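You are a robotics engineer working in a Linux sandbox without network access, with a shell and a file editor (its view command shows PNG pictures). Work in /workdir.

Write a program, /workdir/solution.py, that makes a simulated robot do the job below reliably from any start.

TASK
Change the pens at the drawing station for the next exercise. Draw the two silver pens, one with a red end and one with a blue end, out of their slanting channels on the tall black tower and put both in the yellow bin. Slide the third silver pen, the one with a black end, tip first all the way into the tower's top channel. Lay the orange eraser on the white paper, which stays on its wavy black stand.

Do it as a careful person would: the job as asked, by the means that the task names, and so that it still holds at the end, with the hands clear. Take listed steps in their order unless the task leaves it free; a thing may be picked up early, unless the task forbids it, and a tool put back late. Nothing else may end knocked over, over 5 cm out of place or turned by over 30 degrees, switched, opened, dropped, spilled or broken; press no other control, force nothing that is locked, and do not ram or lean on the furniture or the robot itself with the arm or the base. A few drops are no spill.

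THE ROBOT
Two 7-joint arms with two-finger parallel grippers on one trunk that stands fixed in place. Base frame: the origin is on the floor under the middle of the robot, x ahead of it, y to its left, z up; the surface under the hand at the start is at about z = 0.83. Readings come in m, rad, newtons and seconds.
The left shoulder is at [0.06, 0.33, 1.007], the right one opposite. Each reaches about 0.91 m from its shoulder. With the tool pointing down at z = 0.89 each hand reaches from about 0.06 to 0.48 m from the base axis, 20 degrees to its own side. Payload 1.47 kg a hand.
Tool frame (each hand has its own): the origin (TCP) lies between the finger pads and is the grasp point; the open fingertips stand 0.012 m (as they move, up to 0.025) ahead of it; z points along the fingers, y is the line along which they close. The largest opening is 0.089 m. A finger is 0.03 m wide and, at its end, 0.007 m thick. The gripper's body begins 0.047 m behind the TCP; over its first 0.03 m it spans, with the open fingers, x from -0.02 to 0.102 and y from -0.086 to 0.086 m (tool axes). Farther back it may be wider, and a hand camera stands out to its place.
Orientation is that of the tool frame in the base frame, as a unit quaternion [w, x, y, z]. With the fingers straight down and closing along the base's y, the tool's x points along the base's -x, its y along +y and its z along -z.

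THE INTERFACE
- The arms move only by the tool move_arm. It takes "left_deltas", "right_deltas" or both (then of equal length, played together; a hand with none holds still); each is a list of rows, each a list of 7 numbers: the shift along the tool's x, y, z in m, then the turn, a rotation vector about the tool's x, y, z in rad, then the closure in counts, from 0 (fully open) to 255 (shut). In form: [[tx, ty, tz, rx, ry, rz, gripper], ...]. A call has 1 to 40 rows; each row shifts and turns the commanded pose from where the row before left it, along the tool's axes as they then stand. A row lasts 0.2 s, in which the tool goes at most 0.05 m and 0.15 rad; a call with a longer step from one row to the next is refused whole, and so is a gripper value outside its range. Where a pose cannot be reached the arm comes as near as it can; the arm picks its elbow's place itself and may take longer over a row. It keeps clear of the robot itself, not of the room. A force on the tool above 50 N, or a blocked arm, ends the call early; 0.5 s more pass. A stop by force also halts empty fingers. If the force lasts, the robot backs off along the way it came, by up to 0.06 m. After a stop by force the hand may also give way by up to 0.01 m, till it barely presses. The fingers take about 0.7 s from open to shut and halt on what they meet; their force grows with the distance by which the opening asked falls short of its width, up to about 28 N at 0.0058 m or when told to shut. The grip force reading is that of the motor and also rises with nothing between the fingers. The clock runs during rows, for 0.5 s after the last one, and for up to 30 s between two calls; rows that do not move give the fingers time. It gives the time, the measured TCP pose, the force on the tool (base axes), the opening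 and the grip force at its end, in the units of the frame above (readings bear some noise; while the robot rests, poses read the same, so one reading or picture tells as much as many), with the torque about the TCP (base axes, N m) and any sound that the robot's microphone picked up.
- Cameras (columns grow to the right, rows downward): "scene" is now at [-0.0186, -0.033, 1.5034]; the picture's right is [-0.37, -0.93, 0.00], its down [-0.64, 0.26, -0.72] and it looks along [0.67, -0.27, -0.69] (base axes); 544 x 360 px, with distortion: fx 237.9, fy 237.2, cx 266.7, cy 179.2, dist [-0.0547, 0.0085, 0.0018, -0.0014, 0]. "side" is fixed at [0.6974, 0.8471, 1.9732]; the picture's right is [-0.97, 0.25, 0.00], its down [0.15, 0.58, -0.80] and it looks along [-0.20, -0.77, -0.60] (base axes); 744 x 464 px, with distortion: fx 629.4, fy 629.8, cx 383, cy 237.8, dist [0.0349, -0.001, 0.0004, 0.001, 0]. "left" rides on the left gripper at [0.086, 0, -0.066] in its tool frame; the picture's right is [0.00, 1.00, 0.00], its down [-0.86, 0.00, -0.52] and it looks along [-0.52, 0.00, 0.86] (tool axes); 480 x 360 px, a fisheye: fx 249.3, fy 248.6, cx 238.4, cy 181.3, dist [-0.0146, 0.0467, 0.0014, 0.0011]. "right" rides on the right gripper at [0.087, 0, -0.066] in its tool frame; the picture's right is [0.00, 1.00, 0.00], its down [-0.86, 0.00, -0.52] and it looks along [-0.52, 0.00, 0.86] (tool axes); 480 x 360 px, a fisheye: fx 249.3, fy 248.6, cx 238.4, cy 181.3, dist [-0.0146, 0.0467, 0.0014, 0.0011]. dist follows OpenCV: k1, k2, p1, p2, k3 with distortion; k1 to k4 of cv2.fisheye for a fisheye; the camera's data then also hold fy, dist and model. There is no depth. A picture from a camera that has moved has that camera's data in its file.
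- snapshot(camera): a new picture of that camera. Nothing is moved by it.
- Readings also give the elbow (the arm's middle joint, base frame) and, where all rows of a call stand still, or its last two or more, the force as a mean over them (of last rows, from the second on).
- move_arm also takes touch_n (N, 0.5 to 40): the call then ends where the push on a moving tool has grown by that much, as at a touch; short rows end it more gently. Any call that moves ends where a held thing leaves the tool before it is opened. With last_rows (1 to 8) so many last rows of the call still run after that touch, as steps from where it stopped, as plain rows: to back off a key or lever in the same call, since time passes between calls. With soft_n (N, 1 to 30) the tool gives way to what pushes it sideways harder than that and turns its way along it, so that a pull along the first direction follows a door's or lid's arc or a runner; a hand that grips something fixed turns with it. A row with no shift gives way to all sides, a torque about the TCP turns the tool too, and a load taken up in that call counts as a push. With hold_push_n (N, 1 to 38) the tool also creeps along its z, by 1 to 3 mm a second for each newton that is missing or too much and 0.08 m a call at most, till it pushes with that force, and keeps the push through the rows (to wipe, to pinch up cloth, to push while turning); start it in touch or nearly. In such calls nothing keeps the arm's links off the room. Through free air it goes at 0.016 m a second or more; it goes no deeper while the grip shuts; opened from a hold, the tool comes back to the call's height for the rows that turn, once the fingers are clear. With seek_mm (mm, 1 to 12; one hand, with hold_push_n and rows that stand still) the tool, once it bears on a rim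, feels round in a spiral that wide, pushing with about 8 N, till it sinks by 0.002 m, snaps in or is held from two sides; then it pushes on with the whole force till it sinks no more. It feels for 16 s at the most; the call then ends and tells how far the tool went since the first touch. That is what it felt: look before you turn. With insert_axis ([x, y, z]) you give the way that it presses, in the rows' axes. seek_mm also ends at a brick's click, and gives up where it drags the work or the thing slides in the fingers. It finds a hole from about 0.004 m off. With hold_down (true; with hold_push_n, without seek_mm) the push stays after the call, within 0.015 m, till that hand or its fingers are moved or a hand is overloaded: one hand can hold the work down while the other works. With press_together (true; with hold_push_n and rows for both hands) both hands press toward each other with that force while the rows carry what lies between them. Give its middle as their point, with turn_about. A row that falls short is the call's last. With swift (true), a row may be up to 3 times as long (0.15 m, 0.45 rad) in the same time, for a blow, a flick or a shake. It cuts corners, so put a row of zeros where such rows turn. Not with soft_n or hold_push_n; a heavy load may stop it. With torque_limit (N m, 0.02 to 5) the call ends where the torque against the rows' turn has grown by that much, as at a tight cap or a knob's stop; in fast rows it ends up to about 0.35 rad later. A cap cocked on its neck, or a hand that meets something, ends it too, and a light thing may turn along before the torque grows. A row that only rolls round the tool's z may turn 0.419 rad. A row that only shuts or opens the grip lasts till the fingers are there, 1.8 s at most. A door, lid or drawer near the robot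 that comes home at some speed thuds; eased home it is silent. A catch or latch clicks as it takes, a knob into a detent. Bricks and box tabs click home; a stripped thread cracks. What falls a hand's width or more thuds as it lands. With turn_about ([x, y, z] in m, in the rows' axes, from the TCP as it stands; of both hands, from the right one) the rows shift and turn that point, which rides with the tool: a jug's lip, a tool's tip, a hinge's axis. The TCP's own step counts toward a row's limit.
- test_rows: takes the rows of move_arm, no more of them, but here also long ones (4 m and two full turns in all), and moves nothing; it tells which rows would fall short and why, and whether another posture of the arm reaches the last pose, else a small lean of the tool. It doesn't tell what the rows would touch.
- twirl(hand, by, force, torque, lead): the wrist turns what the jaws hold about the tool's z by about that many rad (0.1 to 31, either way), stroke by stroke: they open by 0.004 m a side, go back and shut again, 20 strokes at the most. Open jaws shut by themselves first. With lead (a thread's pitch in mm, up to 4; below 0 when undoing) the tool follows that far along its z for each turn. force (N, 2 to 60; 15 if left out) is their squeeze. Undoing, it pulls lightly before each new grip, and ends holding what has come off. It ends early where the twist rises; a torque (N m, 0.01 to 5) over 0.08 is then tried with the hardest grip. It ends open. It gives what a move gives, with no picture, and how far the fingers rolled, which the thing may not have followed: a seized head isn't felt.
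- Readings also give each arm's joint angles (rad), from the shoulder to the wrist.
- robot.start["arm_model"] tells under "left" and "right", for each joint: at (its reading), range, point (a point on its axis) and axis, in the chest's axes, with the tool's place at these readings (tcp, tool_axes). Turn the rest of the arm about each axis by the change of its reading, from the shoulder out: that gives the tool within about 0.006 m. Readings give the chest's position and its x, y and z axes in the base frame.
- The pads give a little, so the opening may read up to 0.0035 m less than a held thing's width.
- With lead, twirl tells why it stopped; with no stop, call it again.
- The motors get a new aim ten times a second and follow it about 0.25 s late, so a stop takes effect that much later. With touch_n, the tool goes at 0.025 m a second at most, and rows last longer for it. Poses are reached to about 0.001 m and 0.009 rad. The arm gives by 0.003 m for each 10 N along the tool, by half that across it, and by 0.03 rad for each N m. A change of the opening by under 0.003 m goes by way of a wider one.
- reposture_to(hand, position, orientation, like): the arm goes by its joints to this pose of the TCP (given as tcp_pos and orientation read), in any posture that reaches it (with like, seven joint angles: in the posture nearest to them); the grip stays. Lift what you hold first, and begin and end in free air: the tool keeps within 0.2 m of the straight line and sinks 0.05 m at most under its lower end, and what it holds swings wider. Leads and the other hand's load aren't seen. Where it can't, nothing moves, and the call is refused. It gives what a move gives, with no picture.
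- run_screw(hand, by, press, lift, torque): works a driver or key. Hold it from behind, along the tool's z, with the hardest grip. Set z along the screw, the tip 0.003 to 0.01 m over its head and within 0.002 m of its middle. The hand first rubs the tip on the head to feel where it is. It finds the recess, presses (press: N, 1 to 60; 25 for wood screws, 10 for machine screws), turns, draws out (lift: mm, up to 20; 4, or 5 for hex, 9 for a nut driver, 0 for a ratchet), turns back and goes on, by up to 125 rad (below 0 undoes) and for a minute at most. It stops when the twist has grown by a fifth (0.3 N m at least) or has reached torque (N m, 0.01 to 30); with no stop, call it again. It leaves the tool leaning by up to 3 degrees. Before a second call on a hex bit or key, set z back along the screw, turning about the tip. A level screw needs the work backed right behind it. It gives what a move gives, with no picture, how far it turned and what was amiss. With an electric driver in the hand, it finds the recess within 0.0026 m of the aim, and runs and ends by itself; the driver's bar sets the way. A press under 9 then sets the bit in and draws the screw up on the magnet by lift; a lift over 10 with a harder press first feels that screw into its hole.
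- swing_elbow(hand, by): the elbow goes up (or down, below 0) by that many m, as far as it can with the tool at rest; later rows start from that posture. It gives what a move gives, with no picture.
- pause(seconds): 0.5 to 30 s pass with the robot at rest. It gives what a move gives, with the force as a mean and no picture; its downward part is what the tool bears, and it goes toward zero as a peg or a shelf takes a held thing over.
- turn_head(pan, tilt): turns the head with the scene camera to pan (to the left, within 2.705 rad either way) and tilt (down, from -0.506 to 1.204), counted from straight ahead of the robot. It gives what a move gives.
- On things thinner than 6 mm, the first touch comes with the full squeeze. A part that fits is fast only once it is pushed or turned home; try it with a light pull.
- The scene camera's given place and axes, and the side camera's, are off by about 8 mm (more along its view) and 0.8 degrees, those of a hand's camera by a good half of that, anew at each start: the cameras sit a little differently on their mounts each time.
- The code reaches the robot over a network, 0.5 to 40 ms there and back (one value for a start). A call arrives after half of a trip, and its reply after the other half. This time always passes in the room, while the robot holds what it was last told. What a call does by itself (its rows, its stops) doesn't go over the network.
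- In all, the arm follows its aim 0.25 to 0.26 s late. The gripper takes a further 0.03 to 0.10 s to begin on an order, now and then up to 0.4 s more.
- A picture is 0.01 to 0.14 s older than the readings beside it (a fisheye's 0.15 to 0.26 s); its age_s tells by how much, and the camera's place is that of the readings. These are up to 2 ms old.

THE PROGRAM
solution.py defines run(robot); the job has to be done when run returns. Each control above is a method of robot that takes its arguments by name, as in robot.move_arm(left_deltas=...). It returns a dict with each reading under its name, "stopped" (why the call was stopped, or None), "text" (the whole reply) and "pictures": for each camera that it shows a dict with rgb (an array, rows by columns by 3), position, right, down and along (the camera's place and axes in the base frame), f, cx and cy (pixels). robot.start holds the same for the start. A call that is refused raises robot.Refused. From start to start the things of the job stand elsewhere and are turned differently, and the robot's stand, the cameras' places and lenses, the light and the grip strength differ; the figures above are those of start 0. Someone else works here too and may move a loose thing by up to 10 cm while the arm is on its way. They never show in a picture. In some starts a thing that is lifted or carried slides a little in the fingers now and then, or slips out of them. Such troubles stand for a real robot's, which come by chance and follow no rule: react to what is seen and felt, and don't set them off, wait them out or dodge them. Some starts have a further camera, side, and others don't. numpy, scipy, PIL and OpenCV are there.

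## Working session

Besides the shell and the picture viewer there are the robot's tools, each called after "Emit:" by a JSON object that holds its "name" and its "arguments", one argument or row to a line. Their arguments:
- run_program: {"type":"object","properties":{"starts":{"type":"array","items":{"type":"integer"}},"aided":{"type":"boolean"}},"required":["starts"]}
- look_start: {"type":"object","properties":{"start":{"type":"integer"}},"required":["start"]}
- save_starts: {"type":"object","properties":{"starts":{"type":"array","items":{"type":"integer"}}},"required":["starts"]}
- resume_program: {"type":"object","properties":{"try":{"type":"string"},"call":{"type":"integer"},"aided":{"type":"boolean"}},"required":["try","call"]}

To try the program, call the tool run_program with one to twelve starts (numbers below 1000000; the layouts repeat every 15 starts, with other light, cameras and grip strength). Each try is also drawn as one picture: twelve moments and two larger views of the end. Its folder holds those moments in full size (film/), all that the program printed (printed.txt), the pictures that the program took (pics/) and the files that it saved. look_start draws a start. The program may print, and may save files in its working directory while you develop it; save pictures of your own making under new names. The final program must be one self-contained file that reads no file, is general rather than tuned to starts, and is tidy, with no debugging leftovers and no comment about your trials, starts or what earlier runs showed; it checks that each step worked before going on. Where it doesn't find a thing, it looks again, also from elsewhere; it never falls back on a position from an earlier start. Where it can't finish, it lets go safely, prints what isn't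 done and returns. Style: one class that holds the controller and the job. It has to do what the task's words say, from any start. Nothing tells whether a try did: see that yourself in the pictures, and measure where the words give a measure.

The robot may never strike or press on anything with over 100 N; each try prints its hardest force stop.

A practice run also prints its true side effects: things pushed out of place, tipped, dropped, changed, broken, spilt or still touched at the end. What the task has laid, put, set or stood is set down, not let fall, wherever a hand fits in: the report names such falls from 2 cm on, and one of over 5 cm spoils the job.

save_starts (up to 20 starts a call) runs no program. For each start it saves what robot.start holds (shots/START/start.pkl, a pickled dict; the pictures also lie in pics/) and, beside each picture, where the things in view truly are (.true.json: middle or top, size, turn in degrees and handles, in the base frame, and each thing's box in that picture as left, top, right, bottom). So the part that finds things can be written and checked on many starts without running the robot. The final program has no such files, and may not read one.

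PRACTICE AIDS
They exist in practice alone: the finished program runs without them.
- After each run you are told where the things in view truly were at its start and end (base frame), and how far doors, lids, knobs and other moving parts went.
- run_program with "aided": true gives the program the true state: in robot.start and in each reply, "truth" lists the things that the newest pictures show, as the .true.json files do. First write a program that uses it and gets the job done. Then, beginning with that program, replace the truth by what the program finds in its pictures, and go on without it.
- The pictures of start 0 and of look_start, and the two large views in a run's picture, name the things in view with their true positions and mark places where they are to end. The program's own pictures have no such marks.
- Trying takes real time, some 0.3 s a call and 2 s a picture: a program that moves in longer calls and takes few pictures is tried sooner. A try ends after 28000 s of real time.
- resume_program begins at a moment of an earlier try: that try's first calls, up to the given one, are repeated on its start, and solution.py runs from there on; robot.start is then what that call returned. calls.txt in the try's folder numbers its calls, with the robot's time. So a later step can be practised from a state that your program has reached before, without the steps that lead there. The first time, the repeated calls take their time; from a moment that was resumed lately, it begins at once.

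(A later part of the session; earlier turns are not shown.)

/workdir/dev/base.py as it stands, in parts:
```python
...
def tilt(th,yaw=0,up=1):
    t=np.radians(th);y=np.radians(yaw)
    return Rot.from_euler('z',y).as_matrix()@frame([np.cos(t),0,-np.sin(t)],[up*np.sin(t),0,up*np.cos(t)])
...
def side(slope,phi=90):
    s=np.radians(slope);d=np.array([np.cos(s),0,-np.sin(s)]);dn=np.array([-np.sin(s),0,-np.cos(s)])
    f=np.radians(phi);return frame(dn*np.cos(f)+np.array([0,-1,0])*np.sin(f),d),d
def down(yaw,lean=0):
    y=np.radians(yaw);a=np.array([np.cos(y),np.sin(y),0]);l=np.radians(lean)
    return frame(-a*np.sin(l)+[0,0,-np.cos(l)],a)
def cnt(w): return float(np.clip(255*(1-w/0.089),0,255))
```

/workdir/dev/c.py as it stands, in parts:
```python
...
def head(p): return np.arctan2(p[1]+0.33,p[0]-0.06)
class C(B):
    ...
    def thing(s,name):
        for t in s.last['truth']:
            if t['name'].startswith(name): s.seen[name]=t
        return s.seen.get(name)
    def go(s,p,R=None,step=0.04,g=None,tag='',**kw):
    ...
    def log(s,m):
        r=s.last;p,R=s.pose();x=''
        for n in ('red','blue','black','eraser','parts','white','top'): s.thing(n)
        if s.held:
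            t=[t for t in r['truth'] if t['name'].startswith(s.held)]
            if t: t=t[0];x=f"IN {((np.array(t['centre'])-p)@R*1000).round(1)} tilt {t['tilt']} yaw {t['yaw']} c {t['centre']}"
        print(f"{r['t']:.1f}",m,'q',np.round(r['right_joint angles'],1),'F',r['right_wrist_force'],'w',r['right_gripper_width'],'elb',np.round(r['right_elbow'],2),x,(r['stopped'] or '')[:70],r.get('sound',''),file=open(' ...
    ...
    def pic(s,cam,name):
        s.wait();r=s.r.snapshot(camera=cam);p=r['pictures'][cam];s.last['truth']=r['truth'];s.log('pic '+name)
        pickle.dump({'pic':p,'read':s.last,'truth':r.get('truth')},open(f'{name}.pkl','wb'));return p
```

```bash
cd /workdir/runs/007_start2; sed -E 's/err \[[^]]*\] [0-9.]+ //; s/F \[[^]]*\] //; s/ +/ /g; s/right_.*head pan//' log.txt | head -10 | cut -c1-170; grep -E -A2 'wait' log.txt | sed -E 's/err \[[^]]*\] [0-9.]+ //; s/(F|q|elb) \[[^]]*\] //g; s/ +/ /g' | grep -v '^--' | cut -c1-120; tail -2 log.txt | cut -c1-250
```

```text
0.0 start q [ 1. -0.4 -0.2 1.2 -0.1 2.4 -2.4] w 0.0888 elb [ 0.02 -0.4 1.3 ] 
2.8 go [ 0.28 -0.3 1.3 ] q [ 0.4 -0.5 -0.2 1.5 -0.1 2.2 -1.3] w 0.0888 elb [-0.03 -0.38 1.29] 
5.5 go [ 0.33 -0.3 1.25] q [ 0. -0.5 0.1 1.6 0. 2. 0.1] w 0.0888 elb [-0.03 -0.33 1.29] 
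6.3 elbow axes: [[1.0, 0.0, 0.0], [0.0, 1.0, 0.0], [0.0, 0.0, 1.0]]|head pan, tilt: [-0.506, 0.637] q [ 0. -0.5 0.1 1.6 0. 2. 0.1] w 0.0888 elb [-0.03 -0.33 1.29] 
9.0 go [ 0.36 -0.28 1.25] q [-0.2 -1.1 0.4 2.4 -0.2 1.1 0.7] w 0.0888 elb [-0.17 -0.25 1.18] 
10.0 pic t0 q [-0.2 -1.1 0.4 2.4 -0.2 1.1 0.7] w 0.0888 elb [-0.18 -0.26 1.17] 
11.4 elbow 0.0, -0.0001], [0.0, 1.0, 0.0002], [0.0001, -0.0002, 1.0]]|head pan, tilt: [-0.506, 0.637] q [ 0.5 -0.9 0.2 2.3 -0.7 1.3 1.1] w 0.0888 elb [-0.13 -0.42 1.22] 
16.1 go [ 0.637 -0.445 1.218] q [ 0.3 0.4 -0.1 1.4 -1.5 1.8 -0.1] w 0.0346 elb [ 0.22 -0.28 1.25] 
16.9 elbow axes: [[1.0, 0.0, 0.0], [0.0, 1.0, 0.0], [0.0, 0.0, 1.0]]|head pan, tilt: [-0.506, 0.637] q [ 0.3 0.4 -0.1 1.4 -1.5 1.8 -0.1] w 0.0346 elb [ 0.22 -0.28 1.25] 
18.0 pic a q [ 0.3 0.4 -0.1 1.4 -1.5 1.8 -0.1] w 0.0346 elb [ 0.22 -0.28 1.25] 
27.5 wait w 0.06 IN [85.4 -1.4 8.6] tilt 82 yaw 9.0 c [0.661, -0.514, 1.211] 
29.9 go [ 0.625 -0.505 1.226] w 0.06 IN [51. 1.3 9. ] tilt 84 yaw 14.0 c [0.672, -0.514, 1.209] 
31.0 grip 255 w 0.02 IN [59.7 0.9 9. ] tilt 70 yaw -1.0 c [0.68, -0.514, 1.205] 
51.3 wait w 0.0601 IN [88.5 -1. 6.3] tilt 82 yaw 11.0 c [0.653, -0.511, 1.212] 
53.8 go [ 0.616 -0.505 1.23 ] w 0.0601 IN [60.7 0.9 5.7] tilt 84 yaw 11.0 c [0.674, -0.511, 1.209] 
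54.9 grip 255 w 0.0199 IN [71.9 -0.9 5.8] tilt 69 yaw -2.0 c [0.684, -0.511, 1.203] 
76.3 wait w 0.0601 IN [86.6 -3.5 7.1] tilt 81 yaw 6.0 c [0.643, -0.51, 1.214] 
78.7 go [ 0.606 -0.505 1.234] w 0.0601 IN [72.9 0.6 4.4] tilt 84 yaw 9.0 c [0.675, -0.511, 1.209] 
79.8 grip 255 w 0.0202 IN [85.3 -1. 5.3] tilt 68 yaw 1.0 c [0.686, -0.512, 1.203] 
101.3 wait w 0.0598 IN [84.5 -3.8 7.3] tilt 81 yaw 6.0 c [0.649, -0.513, 1.213] 
103.9 go [ 0.616 -0.505 1.23 ] w 0.0598 IN [62.1 1.1 8.5] tilt 84 yaw 9.0 c [0.674, -0.512, 1.209] 
105.0 grip 255 w 0.0203 IN [75.5 0.1 9.8] tilt 69 yaw 2.0 c [0.686, -0.513, 1.203] 
130.7 wait w 0.0599 IN [84.2 -1. 9.6] tilt 78 yaw 3.0 c [0.661, -0.514, 1.148] 
133.1 go [ 0.624 -0.502 1.16 ] w 0.0599 IN [38.8 -1.5 13.3] tilt 78 yaw 3.0 c [0.661, -0.514, 1.148] 
134.2 grip 255 w 0.0155 IN [39.6 -0.6 13.4] tilt 73 yaw 10.0 c [0.662, -0.514, 1.148] 
154.6 wait w 0.0594 IN [83.9 -1.3 10.4] tilt 79 yaw 3.0 c [0.652, -0.511, 1.149] 
156.8 go [ 0.614 -0.502 1.162] w 0.0594 IN [41. -2.9 8. ] tilt 79 yaw 3.0 c [0.652, -0.511, 1.149] 
157.9 grip 255 w 0.0156 IN [42.1 0.2 9.1] tilt 74 yaw 7.0 c [0.654, -0.512, 1.151] 
179.6 wait w 0.0603 IN [84.3 -4.9 9.7] tilt 83 yaw 7.0 c [0.641, -0.512, 1.15] 
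181.9 go [ 0.605 -0.502 1.165] w 0.0603 IN [39.7 -5.2 9.9] tilt 83 yaw 7.0 c [0.641, -0.512, 1.15] 
183.4 grip 255 w 0.0152 IN [41.2 -0.2 8.8] tilt 74 yaw 38.0 c [0.644, -0.511, 1.154] 
204.9 wait w 0.0595 IN [84.1 -0.6 10.1] tilt 79 yaw 2.0 c [0.652, -0.511, 1.149] 
207.2 go [ 0.614 -0.502 1.162] w 0.0595 IN [39.7 -2.6 7.9] tilt 79 yaw 2.0 c [0.652, -0.511, 1.149] 
208.3 grip 255 w 0.0156 IN [41.2 -0.5 9. ] tilt 74 yaw 4.0 c [0.654, -0.512, 1.15] 
224.9 go  [ 0.4  -0.35  1.15] err [ 0.1  2.3 -0.2] 0.004 q [ 0.3 -0.4 -0.2  1.9 -0.1  1.6  0.1] F [-0.4, 0.2, -0.6] w 0.0345 elb [-0.01 -0.36  1.29] IN [328.1 162.6  23.1] tilt 74 yaw 38.0 c [0.728, -0.511, 1.128]  
225.8 elbow  axes: [[1.0, 0.0, 0.0], [0.0, 1.0, 0.0], [0.0, 0.0, 1.0]]|head pan, tilt: [-0.506, 0.637] q [ 0.3 -0.4 -0.2  1.9 -0.1  1.6  0.1] F [0.7, -0.6, 0.5] w 0.0345 elb [-0.01 -0.36  1.29] IN [328.1 162.5  22.7] tilt 74 yaw 38.0 c [0.728, -0.511
```

```bash
cd /workdir/dev; cat > e6.py <<'EOF'
def run(robot):
    b=C(robot);b.seen={};b.log('start')
    def up():
        b.last=robot.swing_elbow(hand='right',by=0.3);b.log('elbow')
    b.go([0.33,-0.3,1.25],down(0))
    b.go([0.38,-0.30,1.25],tilt(35,-25));up();b.pic('right','t0')
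    R,d=side(21);end=np.array(b.thing('red')['centre'])-d*0.0825
    b.go(end+[-0.10,0.025,-0.02],tilt(35,-15));b.pic('right','t1')
    b.go(end+[-0.05,0.10,-0.04],tilt(25,-50));up();b.pic('right','t2')
    b.go(end+[0.0,0.17,-0.04],tilt(20,-70));up();b.pic('right','t3')
    b.go(end+[0.0,0.14,-0.04],R);up();b.pic('right','t4')
    b.go(end+[-0.02,0.06,0.0],R);b.pic('right','t5')
    b.go([0.40,-0.25,1.2],tilt(50,10));up();b.pic('right','p0')
    b.go([0.42,-0.10,1.18],tilt(50,10));up();b.pic('right','p1')
    b.go([0.36,-0.18,1.12],tilt(75));up();b.pic('right','v0')
    b.go([0.38,-0.45,1.15],tilt(75));up();b.pic('right','v1')
    bn=b.thing('parts');c=np.array(bn['centre']);yaw=np.degrees(head(c))+(bn['yaw']+90-np.degrees(head(c))+90)%180-90
    Rb=down(yaw,8);P=c-down(yaw)[:,0]*0.0
    P[0]=min(P[0],end[0]-0.14)
    b.go([P[0],P[1],1.10],Rb);up();b.pic('right','b0')
    t=b.thing('black');c=np.array(t['centre'])
    b.go([c[0],c[1],1.08],down(90),g=cnt(0.05));up()
    b.go([c[0],c[1]-0.02,0.98],down(90));b.pic('right','k1')
    b.go([c[0],c[1],1.08],down(90))
    t=b.thing('eraser');c=np.array(t['centre'])
    b.go([min(c[0],end[0]-0.2),c[1],1.06],tilt(80));up();b.pic('right','e0')
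EOF
cat base.py c.py e6.py > ../solution.py
```

```text
(no output)
```

Emit:
{"name": "run_program", "arguments": {
  "starts": [0,2,3,5,8,9,10,11,13,14],
  "aided": true
}}

```text
start 0: the program ran to its end; ended at 64 s after 53 calls; force stops 0; side effects: none; picture: runs/008_start0/film.png
truly, at the start (base frame, m): red plotting pen middle [0.625, -0.365, 1.187], turned -29.0 degrees; parts bin middle [0.296, -0.487, 0.892], turned 87.0 degrees; blue plotting pen middle [0.627, -0.362, 1.129], turned 35.0 degrees; black plotting pen middle [0.35, -0.112, 0.839], turned 90.0 degrees; top pen channel top [0.691, -0.363, 1.162], turned 0.0 degrees; eraser middle [0.279, 0.008, 0.836], turned 97.0 degrees; white paper middle [0.613, -0.01, 0.969]; aluminium cube middle [0.389, 0.347, 0.85], turned 91.0 degrees; aluminium cube middle [0.389, 0.305, 0.85], turned 90.0 degrees; aluminium cube middle [0.389, 0.389, 0.85], turned 89.0 degrees; aluminium cube middle [0.431, 0.347, 0.85], turned 91.0 degrees; aluminium cube middle [0.431, 0.305, 0.85], turned 89.0 degrees; aluminium cube middle [0.431, 0.389, 0.85], turned 89.0 degrees; aluminium cube middle [0.473, 0.347, 0.85], turned 90.0 degrees; aluminium cube middle [0.473, 0.305, 0.85], turned 89.0 degrees; silver cube tray middle [0.431, 0.347, 0.835], turned 90.0 degrees
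truly, at the end (base frame, m): red plotting pen middle [0.625, -0.365, 1.187], turned -29.0 degrees; parts bin middle [0.296, -0.487, 0.892], turned 87.0 degrees; blue plotting pen middle [0.627, -0.362, 1.129], turned 35.0 degrees; black plotting pen middle [0.35, -0.112, 0.839], turned 90.0 degrees; top pen channel top [0.691, -0.363, 1.162], turned 0.0 degrees; eraser middle [0.279, 0.008, 0.836], turned 97.0 degrees; white paper middle [0.613, -0.01, 0.969]; aluminium cube middle [0.389, 0.305, 0.85], turned 90.0 degrees; aluminium cube middle [0.389, 0.347, 0.85], turned 91.0 degrees; aluminium cube middle [0.389, 0.389, 0.85], turned 89.0 degrees; aluminium cube middle [0.431, 0.347, 0.85], turned 91.0 degrees; aluminium cube middle [0.431, 0.305, 0.85], turned 89.0 degrees; aluminium cube middle [0.431, 0.389, 0.85], turned 89.0 degrees; aluminium cube middle [0.473, 0.347, 0.85], turned 90.0 degrees; aluminium cube middle [0.473, 0.305, 0.85], turned 89.0 degrees; silver cube tray middle [0.431, 0.347, 0.835], turned 90.0 degrees
truly, parts that move: reference pin slides from 0 (shut) to 35 (open) mm: 0 at the start, 0 to 0 on the way, 0 at the end

start 2: the program ran to its end; ended at 62 s after 53 calls; force stops 0; side effects: none; picture: runs/008_start2/film.png
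truly, at the start (base frame, m): red plotting pen middle [0.725, -0.515, 1.187], turned -29.0 degrees; parts bin middle [0.495, -0.486, 0.892], turned -57.0 degrees; blue plotting pen middle [0.727, -0.512, 1.129], turned 35.0 degrees; black plotting pen middle [0.45, -0.262, 0.839], turned 90.0 degrees; top pen channel top [0.791, -0.513, 1.162], turned 0.0 degrees; eraser middle [0.558, -0.156, 0.836], turned -134.0 degrees; white paper middle [0.713, -0.16, 0.969]; aluminium cube middle [0.489, 0.239, 0.85], turned 89.0 degrees; aluminium cube middle [0.489, 0.197, 0.85], turned 91.0 degrees; aluminium cube middle [0.531, 0.239, 0.85], turned 89.0 degrees; aluminium cube middle [0.489, 0.155, 0.85], turned 90.0 degrees
truly, at the end (base frame, m): red plotting pen middle [0.725, -0.515, 1.187], turned -29.0 degrees; parts bin middle [0.495, -0.486, 0.892], turned -57.0 degrees; blue plotting pen middle [0.727, -0.512, 1.129], turned 35.0 degrees; black plotting pen middle [0.45, -0.262, 0.839], turned 90.0 degrees; top pen channel top [0.791, -0.513, 1.162], turned 0.0 degrees; eraser middle [0.558, -0.156, 0.836], turned -134.0 degrees; white paper middle [0.713, -0.16, 0.969]; aluminium cube middle [0.489, 0.155, 0.85], turned 90.0 degrees; aluminium cube middle [0.531, 0.155, 0.85], turned 89.0 degrees; aluminium cube middle [0.573, 0.155, 0.85], turned 89.0 degrees; aluminium cube middle [0.489, 0.197, 0.85], turned 91.0 degrees; aluminium cube middle [0.531, 0.197, 0.85], turned 91.0 degrees; aluminium cube middle [0.489, 0.239, 0.85], turned 89.0 degrees; silver cube tray middle [0.531, 0.197, 0.835], turned 90.0 degrees; aluminium cube middle [0.573, 0.197, 0.85], turned 90.0 degrees; aluminium cube middle [0.531, 0.239, 0.85], turned 89.0 degrees
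truly, parts that move: reference pin slides from 0 (shut) to 35 (open) mm: 0 at the start, 0 to 0 on the way, 0 at the end

start 3: the program ran to its end; ended at 64 s after 53 calls; force stops 0; side effects: none; picture: runs/008_start3/film.png
truly, at the start (base frame, m): red plotting pen middle [0.725, -0.465, 1.187], turned -29.0 degrees; parts bin middle [0.53, -0.462, 0.892], turned -16.0 degrees; blue plotting pen middle [0.727, -0.462, 1.129], turned 35.0 degrees; black plotting pen middle [0.45, -0.212, 0.839], turned 90.0 degrees; top pen channel top [0.791, -0.463, 1.162], turned 0.0 degrees; eraser middle [0.434, -0.072, 0.836], turned -174.0 degrees; white paper middle [0.713, -0.11, 0.969]; aluminium cube middle [0.489, 0.289, 0.85], turned 89.0 degrees; aluminium cube middle [0.489, 0.247, 0.85], turned 91.0 degrees; aluminium cube middle [0.531, 0.289, 0.85], turned 89.0 degrees; aluminium cube middle [0.531, 0.247, 0.85], turned 91.0 degrees; aluminium cube middle [0.489, 0.205, 0.85], turned 90.0 degrees; aluminium cube middle [0.573, 0.289, 0.85], turned 91.0 degrees; aluminium cube middle [0.531, 0.205, 0.85], turned 89.0 degrees; aluminium cube middle [0.573, 0.247, 0.85], turned 90.0 degrees; silver cube tray middle [0.531, 0.247, 0.835], turned 90.0 degrees
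truly, at the end (base frame, m): red plotting pen middle [0.725, -0.465, 1.187], turned -29.0 degrees; parts bin middle [0.53, -0.462, 0.892], turned -16.0 degrees; blue plotting pen middle [0.727, -0.462, 1.129], turned 35.0 degrees; black plotting pen middle [0.45, -0.212, 0.839], turned 90.0 degrees; top pen channel top [0.791, -0.463, 1.162], turned 0.0 degrees; eraser middle [0.434, -0.072, 0.836], turned -174.0 degrees; white paper middle [0.713, -0.11, 0.969]; aluminium cube middle [0.489, 0.205, 0.85], turned 90.0 degrees; aluminium cube middle [0.531, 0.205, 0.85], turned 89.0 degrees; aluminium cube middle [0.573, 0.205, 0.85], turned 89.0 degrees; aluminium cube middle [0.489, 0.289, 0.85], turned 89.0 degrees; aluminium cube middle [0.489, 0.247, 0.85], turned 91.0 degrees; aluminium cube middle [0.531, 0.289, 0.85], turned 89.0 degrees; aluminium cube middle [0.531, 0.247, 0.85], turned 91.0 degrees; silver cube tray middle [0.531, 0.247, 0.835], turned 90.0 degrees; aluminium cube middle [0.573, 0.289, 0.85], turned 91.0 degrees
truly, parts that move: reference pin slides from 0 (shut) to 35 (open) mm: 0 at the start, 0 to 0 on the way, 0 at the end

start 5: the program ran to its end; ended at 65 s after 53 calls; force stops 0; side effects: none; picture: runs/008_start5/film.png
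truly, at the start (base frame, m): red plotting pen middle [0.675, -0.515, 1.187], turned -29.0 degrees; parts bin middle [0.489, -0.614, 0.892], turned 88.0 degrees; blue plotting pen middle [0.677, -0.512, 1.129], turned 35.0 degrees; black plotting pen middle [0.4, -0.262, 0.839], turned 90.0 degrees; top pen channel top [0.741, -0.513, 1.162], turned 0.0 degrees; eraser middle [0.451, -0.343, 0.836], turned 121.0 degrees; white paper middle [0.663, -0.16, 0.969]; aluminium cube middle [0.439, 0.239, 0.85], turned 89.0 degrees; aluminium cube middle [0.439, 0.197, 0.85], turned 91.0 degrees; aluminium cube middle [0.481, 0.239, 0.85], turned 89.0 degrees; aluminium cube middle [0.481, 0.197, 0.85], turned 91.0 degrees; aluminium cube middle [0.439, 0.155, 0.85], turned 90.0 degrees; aluminium cube middle [0.523, 0.239, 0.85], turned 91.0 degrees; silver cube tray middle [0.481, 0.197, 0.835], turned 90.0 degrees; aluminium cube middle [0.481, 0.155, 0.85], turned 89.0 degrees; aluminium cube middle [0.523, 0.197, 0.85], turned 90.0 degrees
truly, at the end (base frame, m): red plotting pen middle [0.675, -0.515, 1.187], turned -29.0 degrees; parts bin middle [0.489, -0.614, 0.892], turned 88.0 degrees; blue plotting pen middle [0.677, -0.512, 1.129], turned 35.0 degrees; black plotting pen middle [0.4, -0.262, 0.839], turned 90.0 degrees; top pen channel top [0.741, -0.513, 1.162], turned 0.0 degrees; eraser middle [0.451, -0.343, 0.836], turned 121.0 degrees; white paper middle [0.663, -0.16, 0.969]; aluminium cube middle [0.636, -0.552, 0.971], turned 90.0 degrees; aluminium cube middle [0.439, 0.239, 0.85], turned 89.0 degrees; aluminium cube middle [0.439, 0.197, 0.85], turned 91.0 degrees; aluminium cube middle [0.481, 0.239, 0.85], turned 89.0 degrees; aluminium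 cube middle [0.481, 0.197, 0.85], turned 91.0 degrees; aluminium cube middle [0.439, 0.155, 0.85], turned 90.0 degrees; aluminium cube middle [0.523, 0.239, 0.85], turned 91.0 degrees; silver cube tray middle [0.481, 0.197, 0.835], turned 90.0 degrees; aluminium cube middle [0.481, 0.155, 0.85], turned 89.0 degrees
truly, parts that move: reference pin slides from 0 (shut) to 35 (open) mm: 0 at the start, 0 to 0 on the way, 0 at the end

start 8: the program ran to its end; ended at 65 s after 53 calls; force stops 0; side effects: none; picture: runs/008_start8/film.png
truly, at the start (base frame, m): red plotting pen middle [0.675, -0.415, 1.187], turned -29.0 degrees; parts bin middle [0.432, -0.412, 0.892], turned 72.0 degrees; blue plotting pen middle [0.677, -0.412, 1.129], turned 35.0 degrees; black plotting pen middle [0.4, -0.162, 0.839], turned 90.0 degrees; top pen channel top [0.741, -0.413, 1.162], turned 0.0 degrees; eraser middle [0.482, -0.009, 0.836], turned -54.0 degrees; white paper middle [0.663, -0.06, 0.969]; aluminium cube middle [0.439, 0.339, 0.85], turned 89.0 degrees; aluminium cube middle [0.439, 0.297, 0.85], turned 91.0 degrees; aluminium cube middle [0.439, 0.255, 0.85], turned 90.0 degrees; aluminium cube middle [0.481, 0.339, 0.85], turned 89.0 degrees; aluminium cube middle [0.481, 0.297, 0.85], turned 91.0 degrees; aluminium cube middle [0.481, 0.255, 0.85], turned 89.0 degrees; silver cube tray middle [0.481, 0.297, 0.835], turned 90.0 degrees; aluminium cube middle [0.523, 0.339, 0.85], turned 91.0 degrees; aluminium cube middle [0.523, 0.297, 0.85], turned 90.0 degrees
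truly, at the end (base frame, m): red plotting pen middle [0.675, -0.415, 1.187], turned -29.0 degrees; parts bin middle [0.432, -0.412, 0.892], turned 72.0 degrees; blue plotting pen middle [0.677, -0.412, 1.129], turned 35.0 degrees; black plotting pen middle [0.4, -0.162, 0.839], turned 90.0 degrees; top pen channel top [0.741, -0.413, 1.162], turned 0.0 degrees; eraser middle [0.482, -0.009, 0.836], turned -54.0 degrees; white paper middle [0.663, -0.06, 0.969]; aluminium cube middle [0.439, 0.255, 0.85], turned 90.0 degrees; aluminium cube middle [0.481, 0.255, 0.85], turned 89.0 degrees; aluminium cube middle [0.523, 0.255, 0.85], turned 89.0 degrees; aluminium cube middle [0.439, 0.297, 0.85], turned 91.0 degrees; aluminium cube middle [0.481, 0.297, 0.85], turned 91.0 degrees; silver cube tray middle [0.481, 0.297, 0.835], turned 90.0 degrees; aluminium cube middle [0.523, 0.297, 0.85], turned 90.0 degrees; aluminium cube middle [0.439, 0.339, 0.85], turned 89.0 degrees; aluminium cube middle [0.481, 0.339, 0.85], turned 89.0 degrees
truly, parts that move: reference pin slides from 0 (shut) to 35 (open) mm: 0 at the start, 0 to 0 on the way, 0 at the end

start 9: the program ran to its end; ended at 61 s after 53 calls; force stops 0; side effects: none; picture: runs/008_start9/film.png
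truly, at the start (base frame, m): red plotting pen middle [0.725, -0.365, 1.187], turned -29.0 degrees; parts bin middle [0.502, -0.361, 0.892], turned -161.0 degrees; blue plotting pen middle [0.727, -0.362, 1.129], turned 35.0 degrees; black plotting pen middle [0.45, -0.112, 0.839], turned 90.0 degrees; top pen channel top [0.791, -0.363, 1.162], turned 0.0 degrees; eraser middle [0.374, -0.001, 0.836], turned -50.0 degrees; white paper middle [0.713, -0.01, 0.969]; aluminium cube middle [0.489, 0.347, 0.85], turned 91.0 degrees; aluminium cube middle [0.489, 0.305, 0.85], turned 90.0 degrees; aluminium cube middle [0.489, 0.389, 0.85], turned 89.0 degrees; aluminium cube middle [0.531, 0.347, 0.85], turned 91.0 degrees; aluminium cube middle [0.531, 0.305, 0.85], turned 89.0 degrees; aluminium cube middle [0.531, 0.389, 0.85], turned 89.0 degrees; aluminium cube middle [0.573, 0.347, 0.85], turned 90.0 degrees; aluminium cube middle [0.573, 0.305, 0.85], turned 89.0 degrees; silver cube tray middle [0.531, 0.347, 0.835], turned 90.0 degrees
truly, at the end (base frame, m): red plotting pen middle [0.725, -0.365, 1.187], turned -29.0 degrees; parts bin middle [0.502, -0.361, 0.892], turned -161.0 degrees; blue plotting pen middle [0.727, -0.362, 1.129], turned 35.0 degrees; black plotting pen middle [0.45, -0.112, 0.839], turned 90.0 degrees; top pen channel top [0.791, -0.363, 1.162], turned 0.0 degrees; eraser middle [0.374, -0.001, 0.836], turned -50.0 degrees; white paper middle [0.713, -0.01, 0.969]; aluminium cube middle [0.489, 0.347, 0.85], turned 91.0 degrees; aluminium cube middle [0.489, 0.305, 0.85], turned 90.0 degrees; aluminium cube middle [0.489, 0.389, 0.85], turned 89.0 degrees; aluminium cube middle [0.531, 0.347, 0.85], turned 91.0 degrees; aluminium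 cube middle [0.531, 0.305, 0.85], turned 89.0 degrees; aluminium cube middle [0.531, 0.389, 0.85], turned 89.0 degrees; aluminium cube middle [0.573, 0.347, 0.85], turned 90.0 degrees; aluminium cube middle [0.573, 0.305, 0.85], turned 89.0 degrees; silver cube tray middle [0.531, 0.347, 0.835], turned 90.0 degrees
truly, parts that move: reference pin slides from 0 (shut) to 35 (open) mm: 0 at the start, 0 to 0 on the way, 0 at the end

start 10: the program ran to its end; ended at 65 s after 53 calls; force stops 0; side effects: none; picture: runs/008_start10/film.png
truly, at the start (base frame, m): red plotting pen middle [0.675, -0.415, 1.187], turned -29.0 degrees; parts bin middle [0.48, -0.477, 0.892], turned -1.0 degrees; blue plotting pen middle [0.677, -0.412, 1.129], turned 35.0 degrees; black plotting pen middle [0.4, -0.162, 0.839], turned 90.0 degrees; top pen channel top [0.741, -0.413, 1.162], turned 0.0 degrees; eraser middle [0.354, -0.301, 0.836], turned -159.0 degrees; white paper middle [0.663, -0.06, 0.969]; aluminium cube middle [0.439, 0.339, 0.85], turned 89.0 degrees; aluminium cube middle [0.439, 0.297, 0.85], turned 91.0 degrees; aluminium cube middle [0.439, 0.255, 0.85], turned 90.0 degrees; aluminium cube middle [0.481, 0.339, 0.85], turned 89.0 degrees; aluminium cube middle [0.481, 0.297, 0.85], turned 91.0 degrees; aluminium cube middle [0.481, 0.255, 0.85], turned 89.0 degrees; silver cube tray middle [0.481, 0.297, 0.835], turned 90.0 degrees; aluminium cube middle [0.523, 0.339, 0.85], turned 91.0 degrees; aluminium cube middle [0.523, 0.297, 0.85], turned 90.0 degrees
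truly, at the end (base frame, m): red plotting pen middle [0.675, -0.415, 1.187], turned -29.0 degrees; parts bin middle [0.48, -0.477, 0.892], turned -1.0 degrees; blue plotting pen middle [0.677, -0.412, 1.129], turned 35.0 degrees; black plotting pen middle [0.4, -0.162, 0.839], turned 90.0 degrees; top pen channel top [0.741, -0.413, 1.162], turned 0.0 degrees; eraser middle [0.354, -0.301, 0.836], turned -159.0 degrees; white paper middle [0.663, -0.06, 0.969]; aluminium cube middle [0.636, -0.452, 0.971], turned 90.0 degrees; aluminium cube middle [0.439, 0.339, 0.85], turned 89.0 degrees; aluminium cube middle [0.439, 0.297, 0.85], turned 91.0 degrees; aluminium cube middle [0.439, 0.255, 0.85], turned 90.0 degrees; aluminium cube middle [0.481, 0.339, 0.85], turned 89.0 degrees; aluminium cube middle [0.481, 0.297, 0.85], turned 91.0 degrees; aluminium cube middle [0.481, 0.255, 0.85], turned 89.0 degrees; silver cube tray middle [0.481, 0.297, 0.835], turned 90.0 degrees; aluminium cube middle [0.523, 0.339, 0.85], turned 91.0 degrees
truly, parts that move: reference pin slides from 0 (shut) to 35 (open) mm: 0 at the start, 0 to 0 on the way, 0 at the end

start 11: the program ran to its end; ended at 66 s after 53 calls; force stops 0; side effects: none; picture: runs/008_start11/film.png
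truly, at the start (base frame, m): red plotting pen middle [0.725, -0.465, 1.187], turned -29.0 degrees; parts bin middle [0.38, -0.484, 0.892], turned 6.0 degrees; blue plotting pen middle [0.727, -0.462, 1.129], turned 35.0 degrees; black plotting pen middle [0.45, -0.212, 0.839], turned 90.0 degrees; top pen channel top [0.791, -0.463, 1.162], turned 0.0 degrees; eraser middle [0.353, -0.269, 0.836], turned -47.0 degrees; white paper middle [0.713, -0.11, 0.969]; aluminium cube middle [0.489, 0.289, 0.85], turned 89.0 degrees; aluminium cube middle [0.489, 0.247, 0.85], turned 91.0 degrees; aluminium cube middle [0.489, 0.205, 0.85], turned 90.0 degrees; aluminium cube middle [0.531, 0.289, 0.85], turned 89.0 degrees; aluminium cube middle [0.531, 0.247, 0.85], turned 91.0 degrees; aluminium cube middle [0.531, 0.205, 0.85], turned 89.0 degrees
truly, at the end (base frame, m): red plotting pen middle [0.725, -0.465, 1.187], turned -29.0 degrees; parts bin middle [0.38, -0.484, 0.892], turned 6.0 degrees; blue plotting pen middle [0.727, -0.462, 1.129], turned 35.0 degrees; black plotting pen middle [0.45, -0.212, 0.839], turned 90.0 degrees; top pen channel top [0.791, -0.463, 1.162], turned 0.0 degrees; eraser middle [0.353, -0.269, 0.836], turned -47.0 degrees; white paper middle [0.713, -0.11, 0.969]; aluminium cube middle [0.489, 0.289, 0.85], turned 89.0 degrees; aluminium cube middle [0.686, -0.502, 0.971], turned 90.0 degrees; aluminium cube middle [0.489, 0.247, 0.85], turned 91.0 degrees; aluminium cube middle [0.489, 0.205, 0.85], turned 90.0 degrees; aluminium cube middle [0.531, 0.289, 0.85], turned 89.0 degrees; aluminium cube middle [0.531, 0.247, 0.85], turned 91.0 degrees; aluminium cube middle [0.531, 0.205, 0.85], turned 89.0 degrees
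truly, parts that move: reference pin slides from 0 (shut) to 35 (open) mm: 0 at the start, 0 to 0 on the way, 0 at the end

start 13: the program ran to its end; ended at 62 s after 53 calls; force stops 0; side effects: none; picture: runs/008_start13/film.png
truly, at the start (base frame, m): red plotting pen middle [0.725, -0.465, 1.187], turned -29.0 degrees; parts bin middle [0.466, -0.46, 0.892], turned -60.0 degrees; blue plotting pen middle [0.727, -0.462, 1.129], turned 35.0 degrees; black plotting pen middle [0.45, -0.212, 0.839], turned 90.0 degrees; top pen channel top [0.791, -0.463, 1.162], turned 0.0 degrees; eraser middle [0.359, -0.175, 0.836], turned 14.0 degrees; white paper middle [0.713, -0.11, 0.969]; aluminium cube middle [0.489, 0.289, 0.85], turned 89.0 degrees; aluminium cube middle [0.489, 0.247, 0.85], turned 91.0 degrees; aluminium cube middle [0.489, 0.205, 0.85], turned 90.0 degrees; aluminium cube middle [0.531, 0.289, 0.85], turned 89.0 degrees; aluminium cube middle [0.531, 0.247, 0.85], turned 91.0 degrees; aluminium cube middle [0.531, 0.205, 0.85], turned 89.0 degrees
truly, at the end (base frame, m): red plotting pen middle [0.725, -0.465, 1.187], turned -29.0 degrees; parts bin middle [0.466, -0.46, 0.892], turned -60.0 degrees; blue plotting pen middle [0.727, -0.462, 1.129], turned 35.0 degrees; black plotting pen middle [0.45, -0.212, 0.839], turned 90.0 degrees; top pen channel top [0.791, -0.463, 1.162], turned 0.0 degrees; eraser middle [0.359, -0.175, 0.836], turned 14.0 degrees; white paper middle [0.713, -0.11, 0.969]; aluminium cube middle [0.489, 0.289, 0.85], turned 89.0 degrees; aluminium cube middle [0.489, 0.247, 0.85], turned 91.0 degrees; aluminium cube middle [0.489, 0.205, 0.85], turned 90.0 degrees; aluminium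 cube middle [0.531, 0.289, 0.85], turned 89.0 degrees; aluminium cube middle [0.531, 0.247, 0.85], turned 91.0 degrees; aluminium cube middle [0.531, 0.205, 0.85], turned 89.0 degrees
truly, parts that move: reference pin slides from 0 (shut) to 35 (open) mm: 0 at the start, 0 to 0 on the way, 0 at the end

start 14: the program ran to its end; ended at 61 s after 53 calls; force stops 0; side effects: none; picture: runs/008_start14/film.png
truly, at the start (base frame, m): red plotting pen middle [0.675, -0.465, 1.187], turned -29.0 degrees; parts bin middle [0.389, -0.455, 0.892], turned 157.0 degrees; blue plotting pen middle [0.677, -0.462, 1.129], turned 35.0 degrees; black plotting pen middle [0.4, -0.212, 0.839], turned 90.0 degrees; top pen channel top [0.741, -0.463, 1.162], turned 0.0 degrees; eraser middle [0.509, -0.254, 0.836], turned 160.0 degrees; white paper middle [0.663, -0.11, 0.969]; aluminium cube middle [0.439, 0.289, 0.85], turned 89.0 degrees; aluminium cube middle [0.439, 0.247, 0.85], turned 91.0 degrees; aluminium cube middle [0.481, 0.289, 0.85], turned 89.0 degrees; aluminium cube middle [0.439, 0.205, 0.85], turned 90.0 degrees; aluminium cube middle [0.481, 0.247, 0.85], turned 91.0 degrees; aluminium cube middle [0.481, 0.205, 0.85], turned 89.0 degrees; aluminium cube middle [0.523, 0.289, 0.85], turned 91.0 degrees; silver cube tray middle [0.481, 0.247, 0.835], turned 90.0 degrees; aluminium cube middle [0.523, 0.247, 0.85], turned 90.0 degrees
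truly, at the end (base frame, m): red plotting pen middle [0.675, -0.465, 1.187], turned -29.0 degrees; parts bin middle [0.389, -0.455, 0.892], turned 157.0 degrees; blue plotting pen middle [0.677, -0.462, 1.129], turned 35.0 degrees; black plotting pen middle [0.4, -0.212, 0.839], turned 90.0 degrees; top pen channel top [0.741, -0.463, 1.162], turned 0.0 degrees; eraser middle [0.509, -0.254, 0.836], turned 160.0 degrees; white paper middle [0.663, -0.11, 0.969]; aluminium cube middle [0.636, -0.502, 0.971], turned 90.0 degrees; aluminium cube middle [0.439, 0.289, 0.85], turned 89.0 degrees; aluminium cube middle [0.439, 0.247, 0.85], turned 91.0 degrees; aluminium cube middle [0.481, 0.289, 0.85], turned 89.0 degrees; aluminium cube middle [0.439, 0.205, 0.85], turned 90.0 degrees; aluminium cube middle [0.481, 0.247, 0.85], turned 91.0 degrees; aluminium cube middle [0.481, 0.205, 0.85], turned 89.0 degrees; aluminium cube middle [0.523, 0.289, 0.85], turned 91.0 degrees; silver cube tray middle [0.481, 0.247, 0.835], turned 90.0 degrees
truly, parts that move: reference pin slides from 0 (shut) to 35 (open) mm: 0 at the start, 0 to 0 on the way, 0 at the end
```

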